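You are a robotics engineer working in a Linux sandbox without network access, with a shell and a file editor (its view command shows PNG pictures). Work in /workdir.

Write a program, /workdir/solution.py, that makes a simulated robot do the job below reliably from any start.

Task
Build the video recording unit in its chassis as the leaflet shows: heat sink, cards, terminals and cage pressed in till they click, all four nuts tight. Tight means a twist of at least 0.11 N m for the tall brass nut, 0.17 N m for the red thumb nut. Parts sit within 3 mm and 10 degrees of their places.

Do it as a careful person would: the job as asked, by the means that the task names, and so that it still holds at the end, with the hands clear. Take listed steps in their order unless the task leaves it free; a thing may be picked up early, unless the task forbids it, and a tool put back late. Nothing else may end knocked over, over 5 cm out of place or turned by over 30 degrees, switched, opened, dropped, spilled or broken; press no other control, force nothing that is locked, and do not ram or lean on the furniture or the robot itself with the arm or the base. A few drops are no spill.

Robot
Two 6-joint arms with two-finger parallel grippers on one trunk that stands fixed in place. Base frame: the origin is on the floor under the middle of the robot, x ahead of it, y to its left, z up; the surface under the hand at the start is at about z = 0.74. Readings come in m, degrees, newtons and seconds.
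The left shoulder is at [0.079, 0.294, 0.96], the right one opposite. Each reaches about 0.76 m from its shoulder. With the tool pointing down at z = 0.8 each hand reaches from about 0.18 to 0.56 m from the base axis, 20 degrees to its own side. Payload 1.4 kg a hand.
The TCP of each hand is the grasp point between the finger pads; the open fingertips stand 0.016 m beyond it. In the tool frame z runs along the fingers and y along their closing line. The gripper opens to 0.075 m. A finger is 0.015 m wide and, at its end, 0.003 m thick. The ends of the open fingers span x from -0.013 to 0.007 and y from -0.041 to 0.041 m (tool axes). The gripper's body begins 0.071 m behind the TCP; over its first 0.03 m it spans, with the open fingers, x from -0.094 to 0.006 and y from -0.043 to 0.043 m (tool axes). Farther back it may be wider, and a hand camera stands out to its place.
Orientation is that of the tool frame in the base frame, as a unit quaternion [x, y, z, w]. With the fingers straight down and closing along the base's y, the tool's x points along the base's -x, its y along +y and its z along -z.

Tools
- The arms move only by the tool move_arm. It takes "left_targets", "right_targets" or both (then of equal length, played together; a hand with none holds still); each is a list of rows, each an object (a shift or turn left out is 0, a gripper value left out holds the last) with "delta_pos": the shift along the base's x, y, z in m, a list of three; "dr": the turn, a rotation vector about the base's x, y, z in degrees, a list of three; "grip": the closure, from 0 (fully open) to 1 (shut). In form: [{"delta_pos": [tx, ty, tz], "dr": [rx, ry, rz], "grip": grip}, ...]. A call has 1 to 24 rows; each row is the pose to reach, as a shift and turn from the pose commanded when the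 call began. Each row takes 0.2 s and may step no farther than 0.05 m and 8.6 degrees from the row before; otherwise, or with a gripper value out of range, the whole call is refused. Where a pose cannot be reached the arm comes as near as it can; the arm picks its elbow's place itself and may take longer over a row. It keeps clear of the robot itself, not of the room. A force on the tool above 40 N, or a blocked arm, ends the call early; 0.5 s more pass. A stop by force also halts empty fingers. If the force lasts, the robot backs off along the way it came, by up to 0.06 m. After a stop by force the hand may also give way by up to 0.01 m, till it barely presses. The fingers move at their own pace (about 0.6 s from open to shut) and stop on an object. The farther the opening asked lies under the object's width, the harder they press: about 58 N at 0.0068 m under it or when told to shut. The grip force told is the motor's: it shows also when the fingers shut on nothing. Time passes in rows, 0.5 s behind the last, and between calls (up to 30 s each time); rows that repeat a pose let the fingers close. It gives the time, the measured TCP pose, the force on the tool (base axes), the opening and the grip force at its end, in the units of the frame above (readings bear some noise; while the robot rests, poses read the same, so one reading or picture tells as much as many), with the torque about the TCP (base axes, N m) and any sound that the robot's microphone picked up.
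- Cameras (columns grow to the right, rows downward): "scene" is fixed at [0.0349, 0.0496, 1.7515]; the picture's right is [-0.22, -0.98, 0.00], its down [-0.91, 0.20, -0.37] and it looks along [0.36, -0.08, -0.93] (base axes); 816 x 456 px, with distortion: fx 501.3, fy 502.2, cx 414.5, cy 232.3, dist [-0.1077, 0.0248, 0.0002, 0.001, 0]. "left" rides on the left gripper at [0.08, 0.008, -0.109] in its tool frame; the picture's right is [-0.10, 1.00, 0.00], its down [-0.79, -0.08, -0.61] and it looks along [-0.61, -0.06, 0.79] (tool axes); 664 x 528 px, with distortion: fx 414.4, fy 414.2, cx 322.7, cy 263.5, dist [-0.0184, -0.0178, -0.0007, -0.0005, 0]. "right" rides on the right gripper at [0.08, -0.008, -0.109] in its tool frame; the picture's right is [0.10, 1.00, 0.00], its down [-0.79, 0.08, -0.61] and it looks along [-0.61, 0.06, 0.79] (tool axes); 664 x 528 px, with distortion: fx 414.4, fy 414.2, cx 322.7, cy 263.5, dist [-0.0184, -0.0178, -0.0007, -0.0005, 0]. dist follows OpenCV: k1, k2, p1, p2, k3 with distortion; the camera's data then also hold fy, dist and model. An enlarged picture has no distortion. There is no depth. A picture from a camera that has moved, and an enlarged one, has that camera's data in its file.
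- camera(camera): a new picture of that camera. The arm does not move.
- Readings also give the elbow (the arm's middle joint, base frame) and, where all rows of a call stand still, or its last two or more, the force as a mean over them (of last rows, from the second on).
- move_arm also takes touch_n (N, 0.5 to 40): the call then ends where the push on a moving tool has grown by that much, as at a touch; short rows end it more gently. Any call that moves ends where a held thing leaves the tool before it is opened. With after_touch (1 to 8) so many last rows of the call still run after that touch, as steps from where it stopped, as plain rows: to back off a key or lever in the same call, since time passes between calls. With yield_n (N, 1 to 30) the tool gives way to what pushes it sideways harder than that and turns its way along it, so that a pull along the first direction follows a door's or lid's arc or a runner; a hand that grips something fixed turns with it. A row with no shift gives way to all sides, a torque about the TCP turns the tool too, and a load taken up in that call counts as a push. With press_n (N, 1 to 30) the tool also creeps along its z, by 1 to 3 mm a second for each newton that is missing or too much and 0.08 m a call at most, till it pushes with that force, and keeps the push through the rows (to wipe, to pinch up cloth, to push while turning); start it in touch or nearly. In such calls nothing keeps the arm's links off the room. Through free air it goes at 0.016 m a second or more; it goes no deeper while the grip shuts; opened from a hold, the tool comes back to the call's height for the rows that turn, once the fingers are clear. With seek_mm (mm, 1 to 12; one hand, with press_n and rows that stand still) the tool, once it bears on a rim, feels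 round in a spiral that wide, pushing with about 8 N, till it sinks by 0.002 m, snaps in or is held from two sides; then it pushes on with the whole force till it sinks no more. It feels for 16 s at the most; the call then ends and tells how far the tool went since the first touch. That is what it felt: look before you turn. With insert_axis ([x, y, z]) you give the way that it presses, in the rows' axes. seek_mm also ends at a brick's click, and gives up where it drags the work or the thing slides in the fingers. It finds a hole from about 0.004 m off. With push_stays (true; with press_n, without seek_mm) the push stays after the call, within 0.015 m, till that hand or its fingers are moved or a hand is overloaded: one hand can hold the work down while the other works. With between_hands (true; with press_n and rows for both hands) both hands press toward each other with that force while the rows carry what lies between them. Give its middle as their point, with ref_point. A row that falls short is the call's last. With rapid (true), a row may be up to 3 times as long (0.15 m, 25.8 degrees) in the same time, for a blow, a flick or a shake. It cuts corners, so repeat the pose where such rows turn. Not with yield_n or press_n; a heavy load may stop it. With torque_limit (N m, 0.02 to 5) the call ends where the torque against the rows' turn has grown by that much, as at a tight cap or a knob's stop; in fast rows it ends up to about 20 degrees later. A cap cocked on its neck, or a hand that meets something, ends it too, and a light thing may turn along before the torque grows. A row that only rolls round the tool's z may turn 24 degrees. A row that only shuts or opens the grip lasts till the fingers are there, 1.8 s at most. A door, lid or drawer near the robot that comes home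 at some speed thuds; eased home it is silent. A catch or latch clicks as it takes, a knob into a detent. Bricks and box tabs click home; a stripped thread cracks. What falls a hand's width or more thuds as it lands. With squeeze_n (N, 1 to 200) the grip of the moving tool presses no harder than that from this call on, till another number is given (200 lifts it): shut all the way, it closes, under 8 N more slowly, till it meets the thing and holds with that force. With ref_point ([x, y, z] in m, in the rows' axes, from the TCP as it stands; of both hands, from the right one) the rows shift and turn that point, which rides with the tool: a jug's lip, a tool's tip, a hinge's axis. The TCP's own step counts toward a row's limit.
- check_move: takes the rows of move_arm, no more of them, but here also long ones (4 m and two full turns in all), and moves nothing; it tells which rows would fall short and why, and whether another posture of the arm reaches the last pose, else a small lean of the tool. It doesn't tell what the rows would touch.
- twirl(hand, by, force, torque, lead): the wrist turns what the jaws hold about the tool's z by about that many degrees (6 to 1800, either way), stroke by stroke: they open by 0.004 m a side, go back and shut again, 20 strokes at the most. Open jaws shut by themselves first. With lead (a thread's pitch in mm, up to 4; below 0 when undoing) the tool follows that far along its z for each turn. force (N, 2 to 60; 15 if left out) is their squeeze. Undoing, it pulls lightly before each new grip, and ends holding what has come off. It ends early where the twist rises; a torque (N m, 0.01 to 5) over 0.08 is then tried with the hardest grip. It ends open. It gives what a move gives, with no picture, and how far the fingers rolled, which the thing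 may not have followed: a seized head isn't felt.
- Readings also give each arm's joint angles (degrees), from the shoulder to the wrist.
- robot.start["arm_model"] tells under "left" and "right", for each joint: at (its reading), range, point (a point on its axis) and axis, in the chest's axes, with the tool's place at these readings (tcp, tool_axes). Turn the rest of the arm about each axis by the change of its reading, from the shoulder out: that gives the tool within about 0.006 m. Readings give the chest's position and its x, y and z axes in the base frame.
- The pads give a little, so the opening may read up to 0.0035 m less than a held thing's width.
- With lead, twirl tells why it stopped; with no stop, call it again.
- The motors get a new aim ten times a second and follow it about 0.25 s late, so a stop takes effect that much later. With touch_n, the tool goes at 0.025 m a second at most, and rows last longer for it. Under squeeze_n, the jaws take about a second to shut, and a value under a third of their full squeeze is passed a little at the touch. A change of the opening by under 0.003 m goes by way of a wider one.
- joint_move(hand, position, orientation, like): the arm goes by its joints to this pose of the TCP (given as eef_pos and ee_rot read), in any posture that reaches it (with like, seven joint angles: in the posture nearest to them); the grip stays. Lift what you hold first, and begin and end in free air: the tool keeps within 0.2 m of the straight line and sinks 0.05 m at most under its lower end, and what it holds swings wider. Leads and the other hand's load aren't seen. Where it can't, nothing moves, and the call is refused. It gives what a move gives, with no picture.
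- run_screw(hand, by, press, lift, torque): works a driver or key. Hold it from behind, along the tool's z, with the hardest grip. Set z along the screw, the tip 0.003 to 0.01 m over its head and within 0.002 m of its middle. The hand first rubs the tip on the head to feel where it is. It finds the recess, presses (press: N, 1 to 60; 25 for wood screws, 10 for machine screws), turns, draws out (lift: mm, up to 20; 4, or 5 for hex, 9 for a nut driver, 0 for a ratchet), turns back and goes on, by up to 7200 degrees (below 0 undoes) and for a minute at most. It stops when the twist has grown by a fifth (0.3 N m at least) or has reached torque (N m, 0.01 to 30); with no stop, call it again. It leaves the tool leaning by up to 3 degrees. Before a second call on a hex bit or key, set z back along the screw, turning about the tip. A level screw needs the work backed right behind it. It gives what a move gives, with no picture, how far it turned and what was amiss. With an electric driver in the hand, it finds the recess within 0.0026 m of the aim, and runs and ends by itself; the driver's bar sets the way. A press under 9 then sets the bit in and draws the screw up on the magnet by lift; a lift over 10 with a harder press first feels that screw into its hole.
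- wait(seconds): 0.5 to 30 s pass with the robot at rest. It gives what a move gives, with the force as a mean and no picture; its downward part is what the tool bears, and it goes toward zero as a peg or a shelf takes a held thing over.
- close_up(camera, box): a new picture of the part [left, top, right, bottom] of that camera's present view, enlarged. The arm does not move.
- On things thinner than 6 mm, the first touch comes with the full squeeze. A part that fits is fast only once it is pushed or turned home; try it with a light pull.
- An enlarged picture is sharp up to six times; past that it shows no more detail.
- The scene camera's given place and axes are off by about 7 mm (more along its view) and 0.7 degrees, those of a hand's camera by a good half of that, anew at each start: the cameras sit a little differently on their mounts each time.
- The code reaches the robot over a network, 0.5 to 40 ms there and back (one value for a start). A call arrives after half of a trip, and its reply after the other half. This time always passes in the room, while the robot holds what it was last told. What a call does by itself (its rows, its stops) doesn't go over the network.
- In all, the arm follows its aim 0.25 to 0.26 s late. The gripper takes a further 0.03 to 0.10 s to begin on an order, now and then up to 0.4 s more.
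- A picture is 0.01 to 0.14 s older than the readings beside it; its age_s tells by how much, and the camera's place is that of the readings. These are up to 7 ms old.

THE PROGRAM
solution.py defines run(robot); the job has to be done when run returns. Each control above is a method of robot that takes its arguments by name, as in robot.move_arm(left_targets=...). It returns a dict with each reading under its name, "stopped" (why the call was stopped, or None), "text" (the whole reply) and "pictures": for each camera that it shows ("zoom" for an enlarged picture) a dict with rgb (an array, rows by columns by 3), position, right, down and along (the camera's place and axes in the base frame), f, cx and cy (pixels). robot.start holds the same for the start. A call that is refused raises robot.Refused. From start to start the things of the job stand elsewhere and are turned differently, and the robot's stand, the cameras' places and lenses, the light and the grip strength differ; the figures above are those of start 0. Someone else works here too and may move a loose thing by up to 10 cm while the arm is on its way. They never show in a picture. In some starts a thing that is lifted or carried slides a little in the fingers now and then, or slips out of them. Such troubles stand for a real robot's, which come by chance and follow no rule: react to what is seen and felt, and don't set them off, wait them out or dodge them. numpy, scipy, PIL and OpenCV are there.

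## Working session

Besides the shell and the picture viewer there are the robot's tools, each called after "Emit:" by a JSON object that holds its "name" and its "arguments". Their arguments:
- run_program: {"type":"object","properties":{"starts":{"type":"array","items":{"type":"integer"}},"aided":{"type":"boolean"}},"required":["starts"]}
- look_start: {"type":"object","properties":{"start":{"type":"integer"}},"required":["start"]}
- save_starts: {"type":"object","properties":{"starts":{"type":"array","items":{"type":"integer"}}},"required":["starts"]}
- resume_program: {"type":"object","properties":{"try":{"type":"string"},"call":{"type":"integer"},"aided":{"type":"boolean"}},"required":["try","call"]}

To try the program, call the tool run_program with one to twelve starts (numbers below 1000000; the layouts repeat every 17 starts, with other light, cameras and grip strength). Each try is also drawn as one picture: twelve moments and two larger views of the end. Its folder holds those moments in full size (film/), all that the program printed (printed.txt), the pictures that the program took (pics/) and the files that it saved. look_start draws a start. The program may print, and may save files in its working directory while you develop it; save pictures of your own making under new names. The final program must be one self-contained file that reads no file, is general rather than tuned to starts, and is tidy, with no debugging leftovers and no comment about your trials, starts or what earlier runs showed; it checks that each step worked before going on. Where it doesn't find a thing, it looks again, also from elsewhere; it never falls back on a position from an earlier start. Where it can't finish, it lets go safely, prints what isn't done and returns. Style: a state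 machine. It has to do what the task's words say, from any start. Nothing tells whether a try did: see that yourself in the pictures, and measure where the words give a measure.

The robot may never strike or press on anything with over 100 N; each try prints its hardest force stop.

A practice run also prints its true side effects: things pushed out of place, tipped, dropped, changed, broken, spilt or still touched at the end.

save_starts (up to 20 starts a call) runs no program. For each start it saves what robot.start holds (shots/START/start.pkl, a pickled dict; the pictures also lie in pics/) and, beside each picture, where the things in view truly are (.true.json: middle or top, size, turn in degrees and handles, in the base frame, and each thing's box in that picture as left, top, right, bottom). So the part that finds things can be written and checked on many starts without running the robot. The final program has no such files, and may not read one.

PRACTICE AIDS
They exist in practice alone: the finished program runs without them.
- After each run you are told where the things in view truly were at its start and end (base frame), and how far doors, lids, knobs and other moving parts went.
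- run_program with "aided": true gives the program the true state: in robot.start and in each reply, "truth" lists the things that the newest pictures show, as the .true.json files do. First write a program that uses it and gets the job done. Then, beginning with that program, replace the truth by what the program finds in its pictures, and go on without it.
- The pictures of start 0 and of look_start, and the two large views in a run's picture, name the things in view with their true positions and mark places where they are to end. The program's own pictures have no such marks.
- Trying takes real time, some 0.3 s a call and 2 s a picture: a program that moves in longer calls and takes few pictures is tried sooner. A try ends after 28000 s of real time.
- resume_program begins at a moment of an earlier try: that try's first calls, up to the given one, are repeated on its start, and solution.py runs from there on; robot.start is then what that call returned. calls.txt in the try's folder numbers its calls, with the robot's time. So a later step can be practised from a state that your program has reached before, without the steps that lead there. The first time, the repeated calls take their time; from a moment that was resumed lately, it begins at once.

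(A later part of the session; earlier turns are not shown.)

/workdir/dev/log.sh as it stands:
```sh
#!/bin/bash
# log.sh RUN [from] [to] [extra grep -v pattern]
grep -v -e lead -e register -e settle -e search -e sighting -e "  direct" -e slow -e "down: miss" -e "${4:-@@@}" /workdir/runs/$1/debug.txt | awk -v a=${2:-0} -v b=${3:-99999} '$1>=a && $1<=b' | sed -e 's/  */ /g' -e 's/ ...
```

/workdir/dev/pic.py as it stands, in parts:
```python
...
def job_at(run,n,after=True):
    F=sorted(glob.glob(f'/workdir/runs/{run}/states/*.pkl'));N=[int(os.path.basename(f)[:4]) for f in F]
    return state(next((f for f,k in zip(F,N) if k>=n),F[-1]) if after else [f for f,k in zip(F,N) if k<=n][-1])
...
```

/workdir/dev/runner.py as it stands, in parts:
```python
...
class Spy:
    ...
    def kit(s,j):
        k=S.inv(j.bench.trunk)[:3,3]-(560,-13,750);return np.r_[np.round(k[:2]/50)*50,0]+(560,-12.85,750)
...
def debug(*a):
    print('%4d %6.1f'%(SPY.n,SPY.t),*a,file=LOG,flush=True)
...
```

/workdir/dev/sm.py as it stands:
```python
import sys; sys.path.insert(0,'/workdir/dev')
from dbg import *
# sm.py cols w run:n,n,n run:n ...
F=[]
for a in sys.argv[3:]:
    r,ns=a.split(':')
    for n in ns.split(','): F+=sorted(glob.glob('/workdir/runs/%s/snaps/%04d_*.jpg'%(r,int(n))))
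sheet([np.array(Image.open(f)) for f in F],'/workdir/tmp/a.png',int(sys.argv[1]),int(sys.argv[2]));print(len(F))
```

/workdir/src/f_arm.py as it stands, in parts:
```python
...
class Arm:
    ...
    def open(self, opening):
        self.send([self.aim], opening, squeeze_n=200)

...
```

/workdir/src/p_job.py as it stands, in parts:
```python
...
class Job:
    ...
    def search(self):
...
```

```bash
cd /workdir && W=150 bash dev/log.sh 027_start18 854 905 | cut -c1-150 | head -24; echo ======8; W=150 bash dev/log.sh 027_start8 925 1090 | cut -c1-150 | head -80
```

```text
 855 1187.6 wiggle: off [3.6 0.6 -4.7] turn [0.1 -0.3 0.6] 
 859 1192.0 push 2: off [3.8 -1.7 7.7] turn [-0.9 -0.6 0.6] F [-1.5 -1.3 0.5] w 27.7 
 861 1192.0 true [0.0, 0.9, 70.0] yaw -89.0 tilt 4 [23.0, 117.0]
 861 1192.0 held 0.83/0.83 e184/184 from anchor [-0.5 -0. 0.8 -0.4 -0.1 -0.3] 
 861 1192.0 seen at [2.1 -0.7 7.8 -0.9 -0.3 0.6]
 861 1192.0 TROUBLE in lower: the lid does not go in
 863 1196.5 plan 27.7 left w28 lean 45>45 onto seat [-164. 77. 41.] > [0. 0. 20.]
 866 1199.5 true [4.0, 1.9, 150.0] yaw -89.0 tilt 8 [98.0, 201.0]
 866 1199.5 held 0.82/0.82 e182/182 from anchor [-0.5 -0. 0.7 -0.3 -0.1 -0.2] 
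 871 1207.3 true [-4.0, 0.9, 77.0] yaw -90.0 tilt 3 [32.0, 123.0]
 871 1207.3 held 0.83/0.83 e187/187 from anchor [-0.6 -0. 0.7 -0.4 -0.1 -0.3] 
 873 1211.9 lowered to 7.1: [2.7 -1.6 7.7 -0.1 -0. 0.3] 
 877 1216.0 push 2: off [-0.7 0.8 5.6] turn [-0.4 0.2 0.4] F [7.3 -0.7 0.6] w 27.7 
 879 1216.0 true [-1.0, -0.1, 68.0] yaw -89.0 tilt 3 [23.0, 114.0]
 879 1216.0 held 0.82/0.82 e182/182 from anchor [-0.5 -0.1 0.7 -0.5 -0.2 -0.3] 
 879 1216.0 seen at [2.2 -1.1 6.1 -0.2 0.4 0.3]
 880 1222.2 wiggle: off [-1.9 2.1 -1.1] turn [-0.2 1. 0.8] 
 884 1226.2 push 2: off [-1.1 1.4 4.7] turn [-0.7 0.8 0.6] F [4.3 -0.2 1.1] w 27.7 
 886 1226.2 true [-1.0, 0.9, 67.0] yaw -89.0 tilt 2 [22.0, 112.0]
 886 1226.2 held 0.81/0.81 e181/181 from anchor [-0.3 -0.1 0.7 -0.8 -0.9 -0.4] 
 886 1226.2 seen at [1.2 -0.4 4.8 -0.1 1. 0.6]
 892 1232.3 true [-1.0, 0.9, 61.0] yaw -90.0 tilt 1 [17.0, 105.0]
 892 1232.3 seated 0.79 c0.83 s0.56 n630 off [-0.3 0.2 -0.4 -0.4 0.4 -0.4]
 892 1232.3 == red nut [53. -24.5 86.]
======8
 925 1368.9 true [8.0, -225.2, 41.0] yaw -90.0 tilt 0 [0.0, 83.0]
 925 1368.9 seen 0.88 c0.88 s0.66 moved 6.3 0.5
 925 1368.9 plan 40.0 right w28 lean 10>6 onto ground [15. -226. 42.] > [-150. -38. 0.]
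 928 1372.0 true [8.0, -225.2, 41.0] yaw -90.0 tilt 0 [0.0, 83.0]
 928 1372.0 seen 0.89 c0.88 s0.69 moved 1.7 0.1
 928 1372.0 plan 39.4 right w28 lean 10>6 onto ground [14. -225. 42.] > [-160. -150. 0.]
 929 1372.0 MOVED right [0.1 -0.2 -1.3 0.1 0.2 0.]
 932 1374.8 true [8.0, -225.2, 41.0] yaw -90.0 tilt 0 [0.0, 83.0]
 932 1374.8 seen 0.89 c0.87 s0.69 moved 0.7 0.1
 932 1374.8 plan 44.0 right w28 lean 17>15 onto ground [14. -225. 41.] > [-160. -215. 0.]
 937 1384.9 true [8.0, -225.2, 41.0] yaw -90.0 tilt 0 [0.0, 83.0]
 937 1384.9 seen 0.91 c0.89 s0.70 moved 0.4 0.8
 939 1388.1 at grip: miss [-1. -0.8 -8.5] 0.8 force [-8.1 0.2 -1.8]
 939 1388.1 TROUBLE in grip: the fingers did not get round the part
 941 1390.5 UNSTEADY right [0. -0.3 1. -0.3 -0. 0.1] [-1.8 -0.1 -2.2 -0.1 0.4 -0.1]
 944 1393.7 UNSTEADY right [0. -0. -0.6 0.2 -0.1 -0.] [1.3 -0.1 2.9 -0.1 -0.4 0.]
 946 1395.6 plan 39.6 right w28 lean 10>6 onto ground [14. -225. 42.] > [-160. -212. 0.]
 950 1403.2 true [8.0, -225.2, 41.0] yaw -90.0 tilt 0 [0.0, 83.0]
 950 1403.2 seen 0.88 c0.86 s0.71 moved 5.0 0.5
 950 1403.2 plan 38.8 right w28 lean 10>6 onto ground [9. -227. 41.] > [-150. -38. 0.]
 954 1407.2 true [8.0, -225.2, 41.0] yaw -90.0 tilt 0 [0.0, 83.0]
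 954 1407.2 seen 0.87 c0.87 s0.70 moved 1.0 0.2
 954 1407.2 plan 37.5 right w28 lean 35>33 onto seat [8. -226. 41.] > [0. 0. 20.]
 957 1416.9 UNSTEADY right [0. -0. -0.5 0. -0. 0.1] [1.5 -0.1 2.1 -0.1 -0.4 -0.]
 960 1417.9 true [8.0, -225.2, 41.0] yaw -90.0 tilt 0 [0.0, 83.0]
 960 1417.9 seen 0.94 c0.87 s0.73 moved 6.4 0.1
 960 1417.9 plan 40.7 right w28 lean 17>15 onto ground [15. -226. 41.] > [-160. -215. 0.]
 964 1426.7 true [8.0, -225.2, 41.0] yaw -90.0 tilt 0 [0.0, 83.0]
 964 1426.7 seen 0.86 c0.89 s0.66 moved 5.3 0.2
 964 1426.7 plan 38.8 right w28 lean 10>6 onto ground [9. -226. 41.] > [-160. -152. 0.]
 968 1430.9 true [8.0, -225.2, 41.0] yaw -90.0 tilt 0 [0.0, 83.0]
 968 1430.9 seen 0.88 c0.87 s0.70 moved 1.2 0.2
 968 1430.9 plan 38.7 right w28 lean 10>6 onto ground [8. -226. 41.] > [-150. -38. 0.]
 971 1433.4 true [8.0, -225.2, 41.0] yaw -90.0 tilt 0 [0.0, 83.0]
 971 1433.4 seen 0.87 c0.88 s0.70 moved 0.6 0.1
 975 1438.6 at grip: miss [0.2 0.7 0.7] 0.3 force [0.1 -0.6 -1.2]
 976 1439.5 closed: width 29.1 of 28.0 squeeze 54.8 miss [-2.2 0.5 0.2]
 978 1442.3 UNSTEADY right [-0. -0.1 0.7 -0.3 0.1 0.] [-1. -0.2 -2. 0.1 0.2 -0.1]
 981 1445.9 UNSTEADY right [-0. 0.3 -0.8 0.4 -0. -0.] [0.9 -0.4 1.2 -0. -0.2 -0.]
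 984 1452.0 UNSTEADY right [0. 1.9 1.6 -0.6 0.7 0.3] [-8.8 -2.4 -19.2 -0.9 3. -0.4]
 985 1453.0 UNSTEADY right [-0. 0. -0.4 -0.7 0.4 -0.1] [4. 3.2 0.9 0.9 -0.8 0.]
 988 1454.0 true [-148.0, -41.2, 75.0] yaw -90.0 tilt 6 [21.0, 128.0]
 988 1454.0 held 0.75/0.85 e140/176 from anchor [0.2 -0. 4.9 0.7 -6.1 0.1] SLID
 994 1460.8 true [-149.0, -35.2, 54.0] yaw -89.0 tilt 1 [12.0, 96.0]
 994 1460.8 held 0.87/0.87 e181/182 from anchor [-0. 0. 0.1 -0. 0. -0.] 
 995 1464.0 lowered to 0.0: [0.5 0.3 1.5 0. -0.4 0.2] 
1000 1469.4 plan 22.3 right w28 lean 39>39 onto seat [-150. -38. 42.] > [0. 0. 20.]
1005 1478.5 true [-151.0, -36.2, 41.0] yaw -89.0 tilt 0 [0.0, 83.0]
1005 1478.5 seen 0.90 c0.88 s0.71 moved 0.6 0.5
1009 1483.5 at grip: miss [0.7 0.1 1.7] 0.3 force [-0.9 0.5 -1.4]
1010 1484.5 closed: width 27.1 of 28.0 squeeze 55.1 miss [0.1 -0.2 1.4]
1015 1491.8 UNSTEADY right [0. 0.3 0.2 -0.5 -0. 0.] [0.9 0.3 -3.3 0. 0. 0.]
1016 1492.8 UNSTEADY right [0. -0.3 0.6 -1. -0. 0.1] [1.5 0.3 0.2 0.1 -0.6 -0.]
1017 1493.8 UNSTEADY right [0. -0. -0.4 -3.2 -0. 0.] [10.3 1.6 4.3 0.5 -3.5 -0.]
1019 1493.8 true [11.0, -1.1, 137.0] yaw -90.0 tilt 10 [82.0, 192.0]
1019 1493.8 held 0.80/0.81 e177/183 from anchor [-1.2 -0.1 2.1 0.2 0.9 -0.1] 
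1026 1505.5 true [14.0, 4.9, 126.0] yaw -92.0 tilt 8 [69.0, 183.0]
1026 1505.5 held 0.62/0.84 e114/188 from anchor [-0.4 -0.1 4.5 0.4 -9.1 -0.1] SLID
1027 1515.3 !! move_arm stopped in row 10 (right hand): the force on the tool passed its limit at 40 N (the readings are from after the stop); the com
1028 1516.3 UNSTEADY right [0. 1. -1.4 0.5 -0.4 -0.1] [1.6 -0.1 -3.7 -0.4 0. -0.]
1029 1517.3 TROUBLE in align: the arm was stopped
1035 1525.1 UNSTEADY right [-0. -0. -0.3 0.6 0. 0.] [-1.2 -0.7 1.1 -0.1 0.3 -0.1]
1036 1526.1 UNSTEADY right [0. -0.1 -0.2 -0.1 -0.1 -0.] [1.1 0.6 2.4 0.1 -0.5 0.1]
1043 1534.1 rummage lid at [12. -5. 52.]: 0.18 c0.61 s0.83
1044 1534.1 rummage lid at [140. -2. 52.]: 0.35 c0.57 s0.65
1054 1549.2 rummage lid at [-30. -8. 52.]: 0.37 c0.81 s0.68
1065 1571.1 rummage lid at [12. -20. 52.]: 0.37 c0.74 s0.63
1066 1571.1 rummage lid at [12. 108. 52.]: 0.53 c0.80 s0.71
1067 1571.1 rummage lid at [-102. -75. 52.]: 0.43 c-0.40 s0.47
1068 1571.1 rummage lid at [8. -148. 52.]: 0.50 c0.50 s0.64
1069 1571.1 rummage lid at [122. -85. 52.]: 0.39 c0.64 s0.77
1077 1586.5 MOVED left [0.8 -0.2 1.8 0.1 0. -0.2]
1078 1588.2 UNSTEADY left [0.1 -0.1 -0.3 0.3 -0.1 0.3] [0.2 0.3 2. 0. -0. -0.2]
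1080 1589.2 rummage lid at [8. -32. 52.]: 0.67 c0.78 s0.58
1083 1595.9 true [56.0, -2.1, 74.0] yaw -102.0 tilt 34 [-4.0, 152.0]
1086 1601.6 true [56.0, -2.1, 74.0] yaw -102.0 tilt 34 [-4.0, 152.0]
1086 1601.6 located 0.69 c0.85 s0.89 at [33.7 0.4 38.8] up [-0.55 -0.06 0.83]
1086 1601.6 no plan
1086 1601.6 GIVE UP lid
1088 1609.5 == red nut [53. -24.5 86.]
```

```bash
cd /workdir && cat dev/pic.py | head -40; cat dev/pt.py; cat tmp/h7.py; cat dev/runner.py
```

```text
"""Program pictures with calibrated world poses."""
import sys;sys.path.insert(0,'/workdir/dev')
from runner import *
import functools
S.debug=lambda *a:None;S.snap=lambda *a:None;S.trace=lambda *a:None
@functools.lru_cache(4)
def state(f): return restore(f)
def job_at(run,n,after=True):
    F=sorted(glob.glob(f'/workdir/runs/{run}/states/*.pkl'));N=[int(os.path.basename(f)[:4]) for f in F]
    return state(next((f for f,k in zip(F,N) if k>=n),F[-1]) if after else [f for f,k in zip(F,N) if k<=n][-1])
@functools.cache
def index(run):
    F=sorted((f for f in glob.glob(f'/workdir/runs/{run}/pics/*.json') if not os.path.basename(f).startswith('000')),key=lambda f:int(os.path.basename(f).split('_')[0]))
    N=[int(l.split()[0]) for l in open(f'/workdir/runs/{run}/calls.txt') if l.split()[-1] in('camera','close_up')]
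    assert len(F)==len(N),(len(F),len(N))
    return dict(zip(N,F))
def view_of(run,n):
    I=index(run);f=I[n];p=json.load(open(f));p['rgb']=np.array(Image.open(f[:-4]+'png').convert('RGB'))
    v=S.View(p);j=job_at(run,n);side=[s for s in [g.split('_')[-1][:-5] for k,g in I.items() if k<=n] if s!='zoom'][-1]
    a=j.arms[side];a.read=v.told@S.inv(a.told_mount);a.q=S.joints(side,a.read);a.local=S.HERE;v.T=a.T@a.mount
    return v,a,j
"""Offline planner test: pt.py 0,1,2 [kinds] [v]"""
import sys; sys.path.insert(0,'/workdir/dev')
from off import *
def bench_of(n):
    f=f'runs/012_start{n}/end.pkl'
    if not os.path.exists(f): f=sorted(glob.glob(f'runs/019_start{n}/states/*next_step.pkl'))[0]
    job=restore(f);b=job.bench;T,K=truth(n)
    for a in job.arms.values(): a.wary=0
    for t in list(b.things):
        if t.kind!='red nut' and t.kind not in KEPT_IN.values() and min([verdict(S,t.kind,t.T,x,K)[0] for x in T if KIND.get(x['name'])==t.kind],default=0)>25: b.things.remove(t)
    if n==3: b.things.append(Thing('red nut',pose((-281,-148,-10)),None))
    if n==13: b.things.append(Thing('red nut',pose((-272,-200,-10)),None))
    return job,b,K
def upto(n,k):
    job,b,K=bench_of(n)
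    for seat in LEAFLET[:k]:
        if b.loose(seat.kind): th=b.loose(seat.kind)[0];th.T=pose(seat.place);th.seated=True
    return job,b
PR=dict(left=0,right=0,regrasp=6,direct=0,delay=1)
if __name__=='__main__':
    only=sys.argv[2].split(',') if len(sys.argv)>2 and sys.argv[2] else None;V=len(sys.argv)>3
    S.debug=lambda *a:out.append(' '.join(map(str,a)).replace('np.float64','').replace('  ','')) if V else None
    for n in map(int,sys.argv[1].split(',')):
        job,b,K=bench_of(n);rng=np.random.default_rng(0);t0=time.time();line=[]
        for i,seat in enumerate(LEAFLET):
            kind=seat.kind
            if not b.loose(kind): line.append(kind[:4]+'?');continue
            th=b.loose(kind)[0];out=[];worst=0
            for k in range(6 if not only or str(i) in only else 0):
                c,m=plan(b,job.arms,th,seat,dict(PR,delay=1+4*k),rng);worst=max(worst,c)
                if m is None: out.append('FAIL at %s up %s'%(th.middle.round(),th.T[2,:3]));break
                A,E=m.start@m.pick,m.end@m.grip
                out.append('%.0f%s w%d %d>%d%s'%(c,m.side[0]+('~%d'%angle(m.end[:3,2],Z) if m.onto=='seat' and kind not in ROUND and angle(m.end[:3,2],Z)%90>1 else ''),m.width,angle(A[:3,2],-Z),angle(E[:3,2],-Z),(' e%d/%d s%d'%(job.arms[m.side].readings(A)[2],job.arms[m.side].readings(E)[2],angle((E@job.arms[m.side].mount)[:3,2],-Z)))+(' ask%d'%angle(m.pick[:3,1],m.grip[:3,1]))*(angle(m.pick[:3,1],m.grip[:3,1])>1)+('' if m.onto=='seat' else ' '+m.onto[:4]+str(m.end[:2,3].round()))))
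                if m.onto=='seat': break
                th.T=m.rest
            th.T=pose(seat.place);th.seated=True
            if out and (worst>float(os.environ.get('OVER',9)) or only): line.append(f'{i}'+kind[:4]+'['+'; '.join(out)+']')
        print('==',n,(K-(560,-13,750)).round()[:2],*line,'%.0fs'%(time.time()-t0),flush=True)
# only a few strokes per nut
import os
old=S.Job.turn_nut
def turn_nut(self):
    s=old(self);now=self.now
    if now.strokes<2: return s
    now.thing.T=pose(self.seat.place+3.5*Z);now.stroke=None
    part_fingers(self.bench,self.arm,now.thing);withdraw(self.bench,self.arm)
    now.thing.seated=True;self.todo.pop(0)
    return State.NEXT_STEP
if os.getcwd().split('start')[-1] not in CFG.get('full',[]): S.Job.turn_nut=turn_nut
"""Runs the src modules with debugging output, state pickles and resume."""
from dbg import *
import os,time,io,json,traceback
S=load()
from data import KIND
CFG=json.load(open('/workdir/dev/cfg.json'))
class Spy:
    def __init__(s,r): s.r=r;s.start=r.start;s.Refused=r.Refused;s.n=0;s.pics=0;s.t=r.start.get('t',0);s.truth={};s.see(r.start)
    job=None
    def kit(s,j):
        k=S.inv(j.bench.trunk)[:3,3]-(560,-13,750);return np.r_[np.round(k[:2]/50)*50,0]+(560,-12.85,750)
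    def see(s,x):
        s.t=x.get('t',s.t)
        if x.get('truth'): s.last_truth=x['truth']
    def __getattr__(s,k):
        def f(**kw):
            s.n+=1;x=getattr(s.r,k)(**kw);s.see(x);s.pics+=k in('camera','close_up')
            odd=[l for l in x['text'].split('\n') if l.strip() and not l.startswith(('left_','right_','chest','t:','left joints allow','right joints allow','stops so far','heard'))]
            if k not in('camera','close_up') and odd: debug('  !!',k,odd[0][:150])
            s.last=x
            if x.get('truth') and k=='close_up' and s.job and s.job.todo and s.job.state.value in('align','lower','inspect','locate','approach','reach_nut'):
                j=s.job;T=[t for t in x['truth'] if KIND.get(t['name'])==j.todo[0].kind];f=[t for t in x['truth'] if t['name']=='dust filter']
                for t in T[:2]: debug('     true',np.round(1000*np.array(t['centre'])-s.kit(j),1).tolist(),'yaw',t['yaw'],'tilt',t['tilt'],np.round(1000*np.array(t['foot_top_z'])-750).tolist())
            return x
        return f
SPY=None;LOG=None;NS=[0]
def debug(*a):
    print('%4d %6.1f'%(SPY.n,SPY.t),*a,file=LOG,flush=True)
def snap(name,view,items,covers=()):
    NS[0]+=1;os.makedirs('snaps',exist_ok=True)
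    im=draw(S,view,items,covers);cv2.putText(im,'%d %s'%(SPY.n,name),(4,24),0,.8,(255,255,255),2)
    Image.fromarray(im).save('snaps/%04d_%03d.jpg'%(SPY.n,NS[0]%1000),quality=82)
    if CFG.get('keep'):
        v=dict(rgb=cv2.imencode('.jpg',view.rgb,[1,97])[1],f=view.f,centre=view.centre,T=view.T,name=name,items=[T for m,T in items],kinds=[next((k for k,x in S.MODELS.items() if x is m),None) for m,T in items])
        pickle.dump(v,open('snaps/%04d_%03d.pkl'%(SPY.n,NS[0]%1000),'wb'))
TRACE=[]
def trace(arm,aims): CFG.get('keep') and TRACE.append(dict(n=SPY.n,side=arm.side,aims=np.array([S.joints(arm.side,T) for T in aims]),q=arm.q,force=arm.force,moment=arm.moment,width=arm.width,told=SPY.last[arm.side+'_joint angles']))
S.print=lambda *a:None;S.debug=debug;S.snap=snap;S.trace=trace
class P(pickle.Pickler):
    def persistent_id(s,o): return 'robot' if o is SPY else None
def dump(job,path):
    c=None
    if job.bench: c,job.bench.cache=job.bench.cache,{}
    with open(path,'wb') as f: P(f).dump(job)
    if job.bench: job.bench.cache=c
def restore(path,robot=None):
    class U(pickle.Unpickler):
        def persistent_load(s,k): return robot
    return U(open(path,'rb')).load()
def run(robot):
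    global SPY,LOG
    SPY=Spy(robot);LOG=open('debug.txt','w');os.makedirs('states',exist_ok=True);S.SPY=SPY
    if SPY.t>0:
        CFG.update(CFG.get('by',{}).get(os.getcwd().split('start')[-1],{}))
        job=restore(CFG['resume'],SPY);SPY.n=int(os.path.basename(CFG['resume']).split('_')[0])
    else: job=S.Job(SPY)
    SPY.job=job
    if CFG.get('hook'): exec(open(CFG['hook']).read(),dict(S.__dict__,S=S,job=job,SPY=SPY,CFG=CFG))
    n=0
    skipped=[]
    while job.state is not S.State.DONE:
        if job.state.value in('next_step','plan','locate','reach_nut','search','recover','give_up'): dump(job,'states/%04d_%s.pkl'%(SPY.n,job.state.value))
        if CFG.get('until') and eval(CFG['until'],dict(S.__dict__,job=job,n=n,t=SPY.t)): break
        t0=time.process_time();st=job.state
        try: job.step()
        except Exception:
            debug('CRASH',traceback.format_exc());print(traceback.format_exc()[-400:])
            job.state=S.State.DONE if st in(S.State.GIVE_UP,S.State.FINISH) or not job.bench else S.State.GIVE_UP
        n+=1
        if st is S.State.GIVE_UP and job.state is S.State.FINISH and not job.arm.load and CFG.get('go_on',1) and job.todo[0].kind!='board':
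            job.now.thing and setattr(job.now.thing,'seated',True);skipped.append(job.todo.pop(0).kind);job.state=S.State.NEXT_STEP
        if time.process_time()-t0>6: debug('  slow',st.value,'%.1f'%(time.process_time()-t0))
    print('skipped',skipped,'left',[x.kind for x in job.todo]);debug('skipped',skipped,'left',[x.kind for x in job.todo])
    pickle.dump(TRACE,open('trace.pkl','wb'));dump(job,'end.pkl');debug('end',job.state.value,'pics',SPY.pics,'cpu %.0f'%time.process_time())
    print('calls',SPY.n,'t',SPY.t,'pics',SPY.pics)
```

```bash
cd /workdir && cat > tmp/q1.py <<'E'
import sys;sys.path.insert(0,'/workdir/dev')
from pic import *
for s,n in ((8,925),(24,629),(18,719),(19,200),(23,930),(9,1000),(3,800),(15,1000),(16,1000),(21,1000),(22,1000),(30,700)):
    j=job_at(f'027_start{s}',n)
    print(s,[(a.side,a.kit[:3,3].round(),a.calibration.errors[:9].round(1).tolist()) for a in j.arms.values()])
E
python tmp/q1.py
```

```text
8 [('left', array([544., -62., 751.]), [0.5, 1.2, -1.5, 5.2, -0.4, -1.8, 0.4, 0.1, 0.7]), ('right', array([580., -60., 742.]), [1.0, 1.2, -2.1, -4.0, -1.7, -3.2, 1.0, -0.7, 0.3])]
24 [('left', array([593.,  33., 747.]), [0.2, 0.3, 0.4, 3.0, -1.2, -0.9, 0.6, 0.4, 0.7]), ('right', array([608.,  31., 747.]), [0.0, -0.3, 0.6, 0.1, -0.8, -3.4, 0.8, 0.1, 0.7])]
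18 [('left', array([600.,  40., 746.]), [0.6, 0.3, 0.2, 2.3, -1.2, 1.3, 0.6, 0.2, 0.7]), ('right', array([602.,  42., 750.]), [-0.2, 0.3, 0.0, 1.8, 1.5, 2.3, 0.5, 0.3, 0.7])]
19 [('left', array([ 590., -107.,  748.]), [0.8, 0.1, 0.3, 4.9, -2.2, 8.3, 1.0, -0.0, 0.6]), ('right', array([ 600., -110.,  751.]), [0.3, -0.3, 0.3, 2.3, -1.0, 6.0, 0.8, 0.1, 1.2])]
23 [('left', array([501., -10., 749.]), [-0.1, -0.0, 0.6, 1.4, 1.1, -1.9, 0.7, 0.1, 0.4]), ('right', array([509., -16., 746.]), [0.2, -0.7, 1.5, -1.4, -1.3, -2.2, 0.8, 0.1, 0.8])]
9 [('left', array([556., -10., 748.]), [0.6, 0.1, 0.3, 0.7, -1.0, 1.1, 0.6, 0.1, 0.7]), ('right', array([573.,  -5., 743.]), [0.6, 1.1, -1.2, -2.9, -0.4, 3.3, 0.5, -0.1, 1.0])]
3 [('left', array([447.,  93., 746.]), [-0.4, 0.5, 0.6, 2.2, 2.2, 0.8, 0.5, 0.2, 0.7]), ('right', array([478.,  93., 753.]), [0.7, -0.6, -0.6, -4.5, 0.1, 1.5, 0.9, 0.0, 0.8])]
15 [('left', array([ 558., -105.,  752.]), [0.2, -0.5, 0.5, 1.0, 1.2, 1.7, 0.6, 0.1, 0.6]), ('right', array([ 547., -108.,  751.]), [-0.6, 0.0, -0.0, 2.6, 2.6, -0.7, 0.7, -0.0, 0.6])]
16 [('left', array([560., -61., 751.]), [-0.2, -0.5, 0.6, -0.7, 0.2, 2.4, 0.7, 0.2, 0.8]), ('right', array([570., -60., 748.]), [-0.3, -0.2, 0.4, -3.1, 1.5, -3.0, 0.7, 0.2, 0.5])]
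21 [('left', array([ 556., -115.,  750.]), [0.0, -0.3, 0.5, 1.1, 1.1, -8.4, 0.6, -0.0, 1.0]), ('right', array([ 556., -110.,  745.]), [0.1, 0.3, 0.4, -0.3, 0.6, -0.0, 0.6, 0.1, 0.4])]
22 [('left', array([552., -62., 754.]), [-0.4, -0.4, 0.1, 1.8, 0.6, 3.9, 0.6, 0.1, 0.7]), ('right', array([552., -65., 754.]), [-0.8, -0.4, 0.0, 2.3, 1.5, -1.7, 0.9, 0.2, 0.6])]
30 [('left', array([451.,  42., 745.]), [-0.6, 0.6, 0.6, 1.0, 2.9, -1.0, 0.5, 0.6, 0.7]), ('right', array([468.,  30., 752.]), [-0.2, -0.4, 0.1, -1.2, -1.2, -2.8, 0.5, -0.0, 0.9])]
```

```bash
cd /workdir && grep -A1 -e "register" runs/027_start8/debug.txt | awk '$1>=920 && $1<=972' | grep -e register -e seen | cut -c1-120; ls runs/027_start8/snaps | awk -F_ '$1>=940 && $1<=972' | tr '\n' ' '; python dev/sm.py 2 560 027_start8:950,954,960,964
```

```text
 925 1368.9   register 0.54 n95 shift 1.1 miss [-4.4  1.6 -1.5  0.   0.1  0.6] 
 925 1368.9   seen 0.88 c0.88 s0.66 moved 6.3 0.5
 928 1372.0   register 0.57 n90 shift 1.1 miss [-3.3  0.6 -0.6 -0.1  0.   0.5] 
 928 1372.0   seen 0.89 c0.88 s0.69 moved 1.7 0.1
 932 1374.8   register 0.65 n106 shift 1.1 miss [-2.2  1.5 -1.7 -0.1  0.2  0.6] 
 932 1374.8   seen 0.89 c0.87 s0.69 moved 0.7 0.1
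 937 1384.9   register 0.72 n330 shift 1.1 miss [-2.2  0.5 -0.2  0.3 -0.1 -0.2] 
 937 1384.9   seen 0.91 c0.89 s0.70 moved 0.4 0.8
 950 1403.2   register 0.77 n95 shift 1.1 miss [-3.5  2.2 -0.6 -0.5  0.2 -0.1] 
 950 1403.2   seen 0.88 c0.86 s0.71 moved 5.0 0.5
 954 1407.2   register 0.79 n101 shift 1.1 miss [-2.3  1.7  0.2 -0.3 -0.2 -0.1] 
 954 1407.2   seen 0.87 c0.87 s0.70 moved 1.0 0.2
 960 1417.9   register 0.60 n507 shift 1.1 miss [-1.9  2.8 -1.4 -0.1  0.   0.2] 
 960 1417.9   seen 0.94 c0.87 s0.73 moved 6.4 0.1
 964 1426.7   register 0.74 n120 shift 1.1 miss [-2.7  1.2  1.5 -0.9 -0.1 -0.1] 
 964 1426.7   seen 0.86 c0.89 s0.66 moved 5.3 0.2
 968 1430.9   register 0.75 n112 shift 1.1 miss [-2.8  1.1 -0.1 -0.2 -0.3 -0. ] 
 968 1430.9   seen 0.88 c0.87 s0.70 moved 1.2 0.2
 971 1433.4   register 0.73 n104 shift 1.1 miss [-1.8  0.5 -0.1 -0.3 -0.1 -0.2] 
 971 1433.4   seen 0.87 c0.88 s0.70 moved 0.6 0.1
0950_105.jpg 0954_106.jpg 0960_107.jpg 0964_108.jpg 0968_109.jpg 0971_110.jpg 4
```

View /workdir/tmp/a.png

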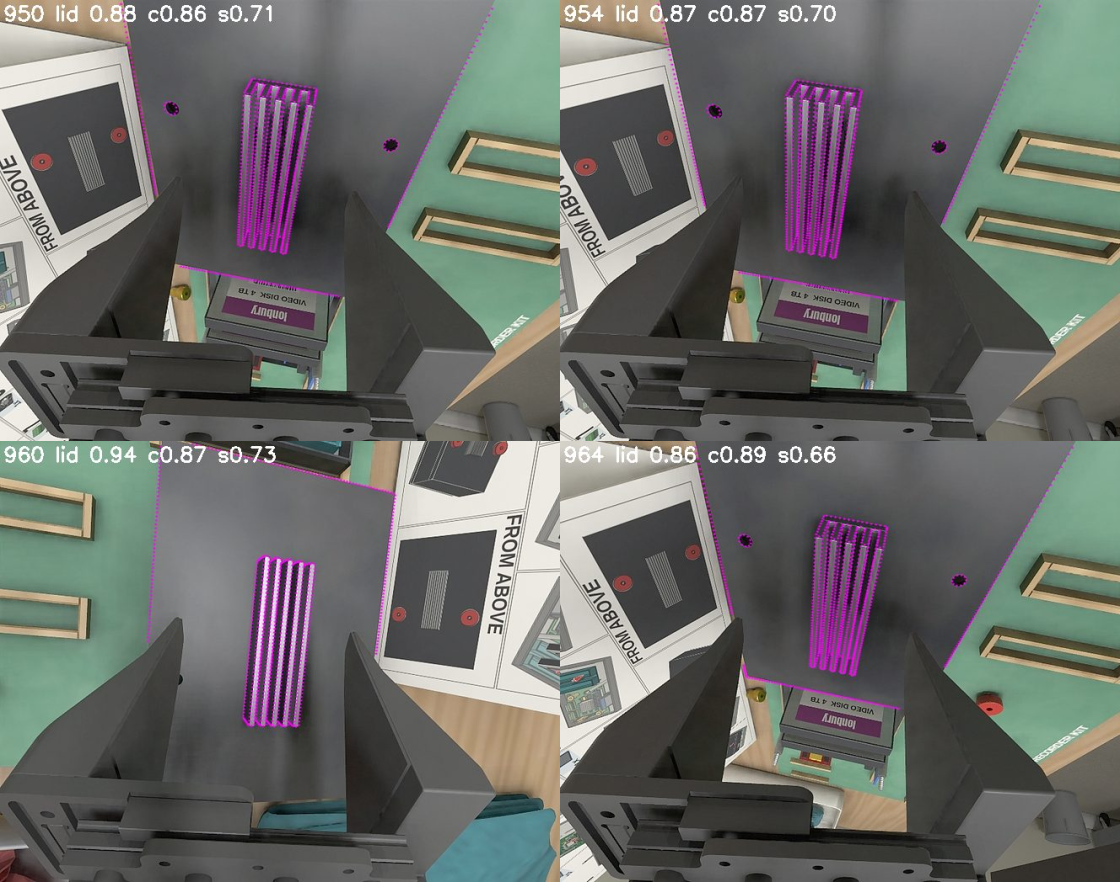

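```bash
cd /workdir && W=130 bash dev/log.sh 027_start23 895 975 "UNSTEADY\|MOVED" | cut -c1-130 | head -42; echo ======19; n=$(grep "== lid" runs/027_start19/debug.txt | awk '{print $1}'); W=130 bash dev/log.sh 027_start19 $n 3000 "UNSTEADY\|MOVED" | cut -c1-130 | head -40
```

```text
 895 1429.1 true [-2.0, -44.2, 44.0] yaw -90.0 tilt 0 [9.0, 79.0]
 895 1429.1 true [-2.0, -76.2, 45.0] yaw -90.0 tilt 1 [9.0, 81.0]
 895 1429.1 held 0.75/0.77 e51/49 from anchor [0.4 -0.2 1.7 0.1 -0.3 0.6] 
 895 1429.1 seen at [1.6 0.1 -0.4 0.2 -1.4 -0.1]
 902 1435.9 true [-2.0, -44.2, 44.0] yaw -90.0 tilt 0 [9.0, 79.0]
 902 1435.9 true [-2.0, -76.2, 44.0] yaw -90.0 tilt 0 [9.0, 79.0]
 902 1435.9 seated 0.78 c0.89 s0.78 n272 off [0.1 0.7 -0.9 0.7 -0.1 0.3]
 902 1435.9 == lid [0. 0. 20.]
 902 1435.9 plan 4.8 right w28 lean 33>33 onto seat [9. -225. 41.] > [0. 0. 20.]
 905 1442.0 true [8.0, -225.2, 41.0] yaw -90.0 tilt 0 [0.0, 83.0]
 905 1442.0 seen 0.81 c0.88 s0.45 moved 0.5 0.7
 907 1447.3 at grip: miss [0. -0.1 0.4] 0.2 force [-0.5 -0.1 1.1]
 908 1448.2 closed: width 27.5 of 28.0 squeeze 51.8 miss [-0.1 0.1 0.9]
 914 1456.0 true [-1.0, -7.2, 143.0] yaw -91.0 tilt 2 [98.0, 188.0]
 914 1456.0 held 0.72/0.72 e98/99 from anchor [-0.4 0.2 -0.2 0.3 0.3 -0.] 
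 920 1463.3 true [-3.0, -4.2, 79.0] yaw -90.0 tilt 1 [35.0, 122.0]
 920 1463.3 held 0.72/0.72 e99/99 from anchor [-0.3 0.2 -0.2 0.3 0.3 -0.] 
 922 1468.0 lowered to 7.0: [-0.1 0.5 12.2 0.1 -0.2 -0.1] 
 924 1469.8 push 2: off [-0.2 -0.3 5.] turn [0.1 -0.2 -0.3] F [-1.9 -0.4 0.4] w 27.5 
 926 1469.8 true [0.0, -1.2, 75.0] yaw -90.0 tilt 0 [33.0, 117.0]
 926 1469.8 held 0.70/0.70 e96/96 from anchor [-0.3 0.2 -0.2 0.3 0.3 -0.] 
 926 1469.8 seen at [0.2 -0.5 11.7 0.1 -0.3 -0.2]
 927 1476.4 wiggle: off [-2.9 -5.2 -0.5] turn [-1.1 0.4 0.2] 
 928 1477.3 push 2: off [-2.7 -2.6 4.5] turn [-0.8 0.2 0.] F [9.4 2.4 3.1] w 27.5 
 930 1477.3 true [-2.0, -4.2, 74.0] yaw -90.0 tilt 1 [31.0, 118.0]
 930 1477.3 held 0.70/0.70 e94/94 from anchor [-0.4 0.2 -0.2 0.4 0.7 -0.1] 
 930 1477.3 seen at [-2.6 -3.8 11. -1.2 0. 0.2]
 930 1477.3 TROUBLE in lower: the lid does not go in
 935 1483.5 true [1.0, -1.2, 149.0] yaw -90.0 tilt 1 [106.0, 192.0]
 935 1483.5 held 0.72/0.72 e99/99 from anchor [-0.4 0.2 -0.2 0.4 0.6 -0.1] 
 940 1490.5 true [-1.0, -2.2, 82.0] yaw -90.0 tilt 0 [39.0, 124.0]
 940 1490.5 held 0.72/0.72 e98/98 from anchor [-0.4 0.2 -0.2 0.4 0.7 -0.1] 
 942 1496.9 lowered to 7.0: [-0.9 -0.3 12. 0. -0.1 0.1] 
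 944 1498.7 push 2: off [-1. -0.7 4.7] turn [-0.1 -0.2 -0.2] F [0.7 0.2 1.6] w 27.5 
 946 1498.7 true [-1.0, -2.2, 75.0] yaw -90.0 tilt 0 [33.0, 117.0]
 946 1498.7 held 0.69/0.70 e91/93 from anchor [-0.4 0.2 -0.2 0.3 0.7 -0.1] 
 946 1498.7 seen at [-0.9 -1. 11.3 -0.1 -0.1 -0.]
 947 1507.6 wiggle: off [-3.2 -3.9 -0.2] turn [-1. 0.3 -0.1] 
 948 1508.3 push 2: off [-2.4 -4. 4.1] turn [-0.7 0.3 -0.1] F [2.9 -0.3 2.1] w 27.5 
 950 1508.3 true [-3.0, -4.2, 74.0] yaw -90.0 tilt 1 [30.0, 118.0]
 950 1508.3 held 0.69/0.70 e94/94 from anchor [-0.5 0.2 -0.3 0.4 1.1 -0.1] 
 950 1508.3 seen at [-2.5 -4.8 11.1 -1.2 0.2 -0.1]
======19
1316 1941.8 true [-1.0, -45.2, 44.0] yaw -90.0 tilt 0 [9.0, 79.0]
1316 1941.8 true [-1.0, -77.2, 44.0] yaw -90.0 tilt 0 [9.0, 79.0]
1316 1941.8 seated 0.83 c0.87 s0.71 n272 off [-0.1 -0.5 -0.6 -0.2 0.1 -0.2]
1316 1941.8 == lid [0. 0. 20.]
1316 1941.8 plan 58.8 right w28 lean 9>3 onto ground [9. -225. 41.] > [-178. 78. 0.]
1320 1952.8 true [8.0, -225.2, 41.0] yaw -90.0 tilt 0 [0.0, 83.0]
1320 1952.8 seen 0.92 c0.87 s0.74 moved 0.6 0.4
1320 1952.8 plan 59.5 right w28 lean 8>0 onto ground [9. -226. 41.] > [-178. 75. 0.]
1324 1959.5 true [8.0, -225.2, 41.0] yaw -90.0 tilt 0 [0.0, 83.0]
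1324 1959.5 seen 0.91 c0.87 s0.73 moved 0.2 0.1
1324 1959.5 plan 59.2 right w28 lean 8>3 onto ground [9. -226. 41.] > [-160. -38. 0.]
1327 1962.2 true [8.0, -225.2, 41.0] yaw -90.0 tilt 0 [0.0, 83.0]
1327 1962.2 seen 0.90 c0.88 s0.78 moved 1.1 0.1
1336 1972.2 at grip: miss [0.4 0.2 1.9] 0.2 force [3.4 -0.1 -0.2]
1337 1973.4 closed: width 29.4 of 28.0 squeeze 45.8 miss [-2.7 0.2 -0.5]
1344 1982.3 true [-156.0, -34.2, 60.0] yaw -90.0 tilt 1 [17.0, 103.0]
1344 1982.3 held 0.57/0.86 e86/183 from anchor [0.1 -0.1 8.9 -0.2 -0.2 0.1] SLID
1348 1987.4 true [-158.0, -37.2, 48.0] yaw -90.0 tilt 0 [6.0, 90.0]
1348 1987.4 held 0.87/0.87 e184/185 from anchor [-0.1 -0. 0.2 -0. 0.1 -0.] 
1350 1992.4 lowered to 0.0: [1.2 0.5 -0.2 -0. -0.2 0.1] 
1355 1997.8 plan 40.8 right w28 lean 57>57 onto seat [-160. -38. 42.] > [0. 0. 20.]
1361 2005.0 true [-159.0, -38.2, 41.0] yaw -90.0 tilt 0 [0.0, 83.0]
1361 2005.0 seen 0.79 c0.88 s0.32 moved 1.1 0.1
1365 2010.3 at grip: miss [1.1 0. 0.7] 0.2 force [0.8 0.6 0.2]
1366 2011.5 closed: width 27.8 of 28.0 squeeze 48.1 miss [0.3 0.2 1.7]
1374 2020.4 true [4.0, -6.2, 148.0] yaw -91.0 tilt 9 [96.0, 201.0]
1374 2020.4 held 0.86/0.87 e104/104 from anchor [-0.6 -0. -0.5 0.2 0.1 0.3] 
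1382 2029.1 true [-4.0, -3.2, 80.0] yaw -90.0 tilt 4 [33.0, 127.0]
1382 2029.1 held 0.87/0.87 e105/105 from anchor [-0.6 -0. -0.5 0.2 0.1 0.3] 
1384 2035.3 lowered to 7.1: [-0.3 0.7 15.4 0.5 -0.1 -0.4] 
1386 2037.1 push 2: off [-0.5 0.6 7.9] turn [0.6 -0.1 -0.7] F [3.5 -0.4 1.3] w 27.8 
1388 2037.1 true [-3.0, -1.2, 78.0] yaw -91.0 tilt 3 [31.0, 124.0]
1388 2037.1 held 0.87/0.87 e105/105 from anchor [-0.6 -0. -0.6 0.2 0.1 0.3] 
1388 2037.1 seen at [-0.6 0.5 15. 0.6 -0. -0.6]
1390 2044.1 wiggle: off [4.6 0.3 -6.5] turn [0.3 -0.5 -0.3] 
1394 2048.4 push 2: off [3.9 1.3 7.3] turn [0.5 -0.6 -0.5] F [4.6 0.5 1.4] w 27.8 
1396 2048.4 true [0.0, -1.2, 70.0] yaw -90.0 tilt 3 [24.0, 116.0]
1396 2048.4 held 0.88/0.88 e105/105 from anchor [-0.7 -0.1 -0.5 -0.6 0.1 0.6] 
1396 2048.4 seen at [2.7 1.5 7.4 0.6 0.1 -0.]
1396 2048.4 TROUBLE in lower: the lid does not go in
```

```bash
cd /workdir && W=170 bash dev/log.sh 027_start8 85 125 "true" | cut -c1-170 | head -20; echo ...; W=150 bash dev/log.sh 027_start8 425 486 "true" | cut -c1-150 | head -30; echo =====19; W=150 bash dev/log.sh 027_start19 165 375 "true\|UNSTEADY\|MOVED" | cut -c1-150 | head -60
```

```text
 89 128.1 seated 0.69 c0.75 s0.38 n1122 off [0.1 -0.2 -0.4 -0. 0.1 0.2]
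 89 128.1 == brass nut [30. -5. 11.6]
 89 128.1 plan 5.5 right w16 lean 33>33 onto seat [-113. 194. 11.] > [30. -5. 12.]
 94 145.8 seen 0.86 c0.80 s1.00 moved 2.0 0.2
 98 152.2 at grip: miss [-0.3 -0. 1.] 0.1 force [1.1 1.1 -0.5]
 99 153.1 closed: width 12.3 of 16.0 squeeze 55.4 miss [-0.2 0.1 1.6]
 103 160.2 UNSTEADY right [0. 0.8 0.2 0.1 -0. 0.] [-3.1 -1.5 -9.1 -0.5 1. -0.]
 106 161.2 held 0.90/0.90 e28/29 from anchor [-1.5 -0.1 0.2 0.4 1.2 0.3] 
 107 162.9 !! move_arm stopped in row 3 (right hand): the held thing left the tool; the commanded pose is now the measured one
 108 163.9 TROUBLE in align: the arm was stopped
 112 168.4 plan 4.8 right w16 lean 36>36 onto seat [-185. 155. 11.] > [30. -5. 12.]
 115 176.4 seen 0.84 c0.84 s0.99 moved 0.8 0.3
 119 182.0 at grip: miss [-0.7 -0.3 -0.1] 0.3 force [1.2 1.7 -0.4]
 120 182.9 closed: width 14.9 of 16.0 squeeze 55.4 miss [-0.6 -0.2 -0.]
...
 426 676.4 rummage brass nut at [-255. 205. 8.]: 0.42 c0.18 s1.00
 427 676.4 rummage brass nut at [-238. 198. 8.]: 0.34 c-0.19 s1.00
 428 676.4 rummage brass nut at [-250. 192. 8.]: 0.42 c0.13 s1.00
 429 676.4 rummage brass nut at [-245. 180. 8.]: 0.35 c0.56 s1.00
 434 688.2 UNSTEADY right [0. -0.2 0.8 -0.5 -0.1 -0.1] [-0.3 -0.2 -2.2 -0.1 0.1 0.1]
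 439 691.8 rummage brass nut at [-238. 198. 8.]: 0.50 c0.25 s0.90
 440 691.8 rummage brass nut at [-250. 192. 8.]: 0.45 c0.34 s1.00
 441 691.8 rummage brass nut at [-262. 188. 8.]: 0.38 c0.49 s0.97
 442 691.8 rummage brass nut at [-255. 205. 8.]: 0.42 c0.27 s0.97
 452 705.0 rummage brass nut at [-238. 188. 8.]: 0.49 c0.04 s0.85
 453 705.0 rummage brass nut at [-255. 180. 8.]: 0.52 c0.07 s0.26
 454 705.0 rummage brass nut at [-250. 192. 8.]: 0.43 c0.33 s1.00
 455 705.0 rummage brass nut at [-245. 205. 8.]: 0.43 c0.45 s1.00
 456 705.0 rummage brass nut at [-262. 198. 8.]: 0.40 c0.50 s0.80
 457 705.0 rummage brass nut at [-275. 205. 8.]: 0.47 c0.13 s0.95
 471 738.9 rummage brass nut at [-250. 192. 8.]: 0.41 c0.18 s1.00
 484 762.0 GIVE UP brass nut
 486 764.3 == coin cell [-6. -5. 11.6]
 486 764.3 plan 2.9 right w3 lean 3>24 onto seat [-170. 78. 10.] > [-2. -5. 12.]
=====19
 166 245.9 stroke 19 twist 0.04 off [-0.5 0.9 0.2 -0.1 0.4 0.1] sq 34.5 
 171 252.5 stroke 38 twist 0.02 off [-1.4 0.8 -0.4 0. 0.4 0.3] sq 39.3 
 177 259.1 == brass nut [-24. 75. 11.6]
 187 287.0 located 0.78 c0.88 s1.00 at [128.5 220. -9.6] up [0.01 -0.01 1.]
 187 287.0 no plan, so it is something else
 197 318.1 located 0.79 c0.88 s1.00 at [129.1 220.3 -10.4] up [-0. -0.01 1.]
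 197 318.1 plan 28.4 left w16 lean 53>54 onto seat [129. 220. 1.] > [-24. 75. 12.]
 200 330.6 seen 0.85 c0.71 s1.00 moved 1.6 0.3
 200 330.6 no plan, so it is something else
 210 350.5 rummage brass nut at [125. 235. 8.]: 0.84 c0.86 s1.00
 221 367.3 rummage brass nut at [118. 232. 8.]: 0.78 c0.87 s1.00
 222 367.3 rummage brass nut at [128. 222. 8.]: 0.78 c0.87 s1.00
 234 385.4 rummage brass nut at [142. 225. 8.]: 0.77 c0.86 s1.00
 235 385.4 rummage brass nut at [130. 220. 8.]: 0.79 c0.86 s1.00
 236 385.4 rummage brass nut at [118. 215. 8.]: 0.78 c0.87 s1.00
 237 385.4 rummage brass nut at [105. 210. 8.]: 0.79 c0.86 s1.00
 256 422.0 rummage brass nut at [-25. 78. 8.]: 0.39 c-0.44 s0.91
 257 422.0 rummage brass nut at [-195. 300. 8.]: 0.32 c0.19 s1.00
 272 456.8 located 0.80 c0.85 s1.00 at [128.5 220.2 -9.7] up [0. -0.01 1.]
 272 456.8 plan 28.7 left w16 lean 53>54 onto seat [129. 220. 1.] > [-24. 75. 12.]
 275 469.5 seen 0.85 c0.71 s1.00 moved 0.9 0.4
 279 475.2 at grip: miss [1.8 0. 2.7] 0.2 force [2.1 -0.6 -0.5]
 280 476.1 closed: width 11.6 of 16.0 squeeze 40.2 miss [2.3 1.6 2.2]
 280 476.1 TROUBLE in grip: the fingers did not close on the brass nut
 285 482.3 plan 28.6 left w16 lean 53>54 onto seat [129. 220. 0.] > [-24. 75. 12.]
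 289 493.2 seen 0.85 c0.73 s1.00 moved 0.9 0.1
 291 496.9 at grip: miss [-0.3 0.3 -1.2] 0.1 force [-2. -0.5 0.3]
 292 498.1 closed: width 0.0 of 16.0 squeeze 26.7 miss [-1.3 -0.2 -0.7]
 292 498.1 TROUBLE in grip: the fingers did not close on the brass nut
 302 510.0 located 0.67 c0.85 s1.00 at [136.3 215.9 -10.9] up [0.01 -0.01 1.]
 302 510.0 no plan, so it is something else
 311 541.1 located 0.80 c0.87 s1.00 at [136. 216. -9.6] up [0.01 -0.01 1.]
 311 541.1 no plan, so it is something else
 319 561.5 rummage brass nut at [132. 228. 8.]: 0.82 c0.87 s1.00
 320 561.5 rummage brass nut at [2. 2. 8.]: 0.44 c-0.56 s1.00
 333 580.3 rummage brass nut at [132. 218. 8.]: 0.77 c0.87 s1.00
 334 580.3 rummage brass nut at [120. 212. 8.]: 0.77 c0.87 s1.00
 335 580.3 rummage brass nut at [148. 218. 8.]: 0.77 c0.87 s1.00
 343 593.4 rummage brass nut at [8. -28. 8.]: 0.57 c-0.43 s0.77
 344 593.4 rummage brass nut at [2. -40. 8.]: 0.79 c-0.10 s0.44
 373 648.1 located 0.78 c0.86 s1.00 at [135.9 215.9 -9.3] up [-0.01 -0. 1.]
 373 648.1 no plan
 373 648.1 GIVE UP brass nut
 375 661.2 == coin cell [-6. -5. 11.6]
 375 661.2 plan 3.1 right w3 lean 0>21 onto seat [-170. 78. 10.] > [-2. -5. 12.]
```

```bash
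cd /workdir && cat > tmp/q2.py <<'E'
import glob,re,collections
D=collections.defaultdict(list)
for f in sorted(glob.glob('runs/02[67]_start*/debug.txt')):
    kind=None
    for l in open(f):
        m=re.search(r' == ([a-z ]+) \[',l)
        if m: kind=m[1]
        m=re.search(r'closed: width ([\d.]+) of ([\d.]+)',l)
        if m: D[kind,float(m[2])].append(round(float(m[1])-float(m[2]),1))
for k,v in sorted(D.items()):
    v=sorted(v);print(k,len(v),v[:6],'..',v[len(v)//2],'..',v[-3:])
E
python tmp/q2.py; ls runs/027_start8 runs/027_start8/film | head -30; python dev/sm.py 2 480 027_start8:94,106
```

```text
('board', 8.4) 7 [-1.6, -1.4, -1.3, -1.3, -1.2, -1.2] .. -1.3 .. [-1.2, -1.2, -1.0]
('board', 12.0) 12 [-1.5, -1.4, -1.3, -1.3, -1.2, -1.2] .. -1.1 .. [-1.0, -0.9, -0.7]
('board', 18.0) 9 [-1.4, -1.4, -1.2, -1.2, -1.1, -1.1] .. -1.1 .. [-1.0, -0.9, -0.8]
('brass nut', 16.0) 48 [-16.0, -4.4, -3.7, -1.7, -1.6, -1.6] .. -1.2 .. [-1.0, -1.0, -0.7]
('cage', 3.8) 23 [-1.1, -1.1, -1.1, -1.0, -1.0, -0.9] .. -0.8 .. [-0.7, -0.5, -0.5]
('coin cell', 3.2) 24 [-1.6, -1.6, -1.4, -1.4, -1.4, -1.3] .. -1.2 .. [-1.0, -0.9, -0.9]
('disk', 15.0) 46 [-0.7, -0.7, -0.6, -0.6, -0.5, -0.5] .. -0.3 .. [-0.1, -0.1, -0.1]
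('fan', 10.0) 5 [-9.8, -1.1, -0.6, 0.3, 1.3] .. -0.6 .. [-0.6, 0.3, 1.3]
('fan', 40.0) 23 [-40.0, -1.4, -1.3, -1.3, -1.2, -1.2] .. -1.1 .. [-0.8, -0.8, -0.8]
('filter', 3.0) 23 [-1.2, -1.2, -1.1, -1.1, -1.1, -1.1] .. -1.0 .. [-0.8, -0.8, -0.8]
('filter', 40.0) 3 [-1.2, -1.2, -1.0] .. -1.2 .. [-1.2, -1.2, -1.0]
('heat sink', 32.0) 34 [-1.3, -1.3, -1.3, -1.3, -1.3, -1.2] .. -1.1 .. [-0.9, -0.9, -0.8]
('lid', 28.0) 55 [-28.0, -28.0, -28.0, -28.0, -28.0, -28.0] .. -0.5 .. [0.6, 1.1, 1.4]
('memory card', 4.4) 26 [-1.3, -1.1, -1.0, -1.0, -1.0, -1.0] .. -0.9 .. [-0.7, -0.5, -0.4]
('memory card', 54.0) 3 [-1.4, -1.2, -1.1] .. -1.2 .. [-1.4, -1.2, -1.1]
('power card', 10.0) 18 [-1.1, -1.1, -1.1, -1.0, -1.0, -1.0] .. -0.9 .. [-0.8, -0.7, 2.4]
('power card', 32.0) 7 [-1.5, -1.2, -1.2, -1.1, -1.1, -1.0] .. -1.1 .. [-1.1, -1.0, -0.9]
('power card', 42.0) 24 [-1.4, -1.3, -1.3, -1.2, -1.2, -1.2] .. -1.0 .. [-0.9, -0.8, -0.6]
('red nut', 24.0) 41 [-24.0, -2.1, -1.9, -1.8, -1.8, -1.8] .. -1.3 .. [-0.9, -0.9, -0.7]
('terminal', 10.0) 17 [-1.4, -1.4, -1.4, -1.3, -1.3, -1.2] .. -1.1 .. [-0.7, -0.7, -0.6]
('terminal', 18.0) 4 [-0.3, -0.1, -0.1, 0.0] .. -0.1 .. [-0.1, -0.1, 0.0]
('terminal', 24.0) 53 [-1.6, -1.6, -1.4, -1.4, -1.3, -1.3] .. -1.2 .. [-0.8, -0.8, -0.6]
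runs/027_start8:
calls.txt
debug.txt
end.pkl
film
film.png
pics
printed.txt
snaps
solution.py
states
trace.pkl

runs/027_start8/film:
00_0s.png
01_45s.png
02_101s.png
03_201s.png
04_314s.png
05_485s.png
06_701s.png
07_866s.png
08_1067s.png
09_1389s.png
10_1744s.png
11_2109s.png
2
```

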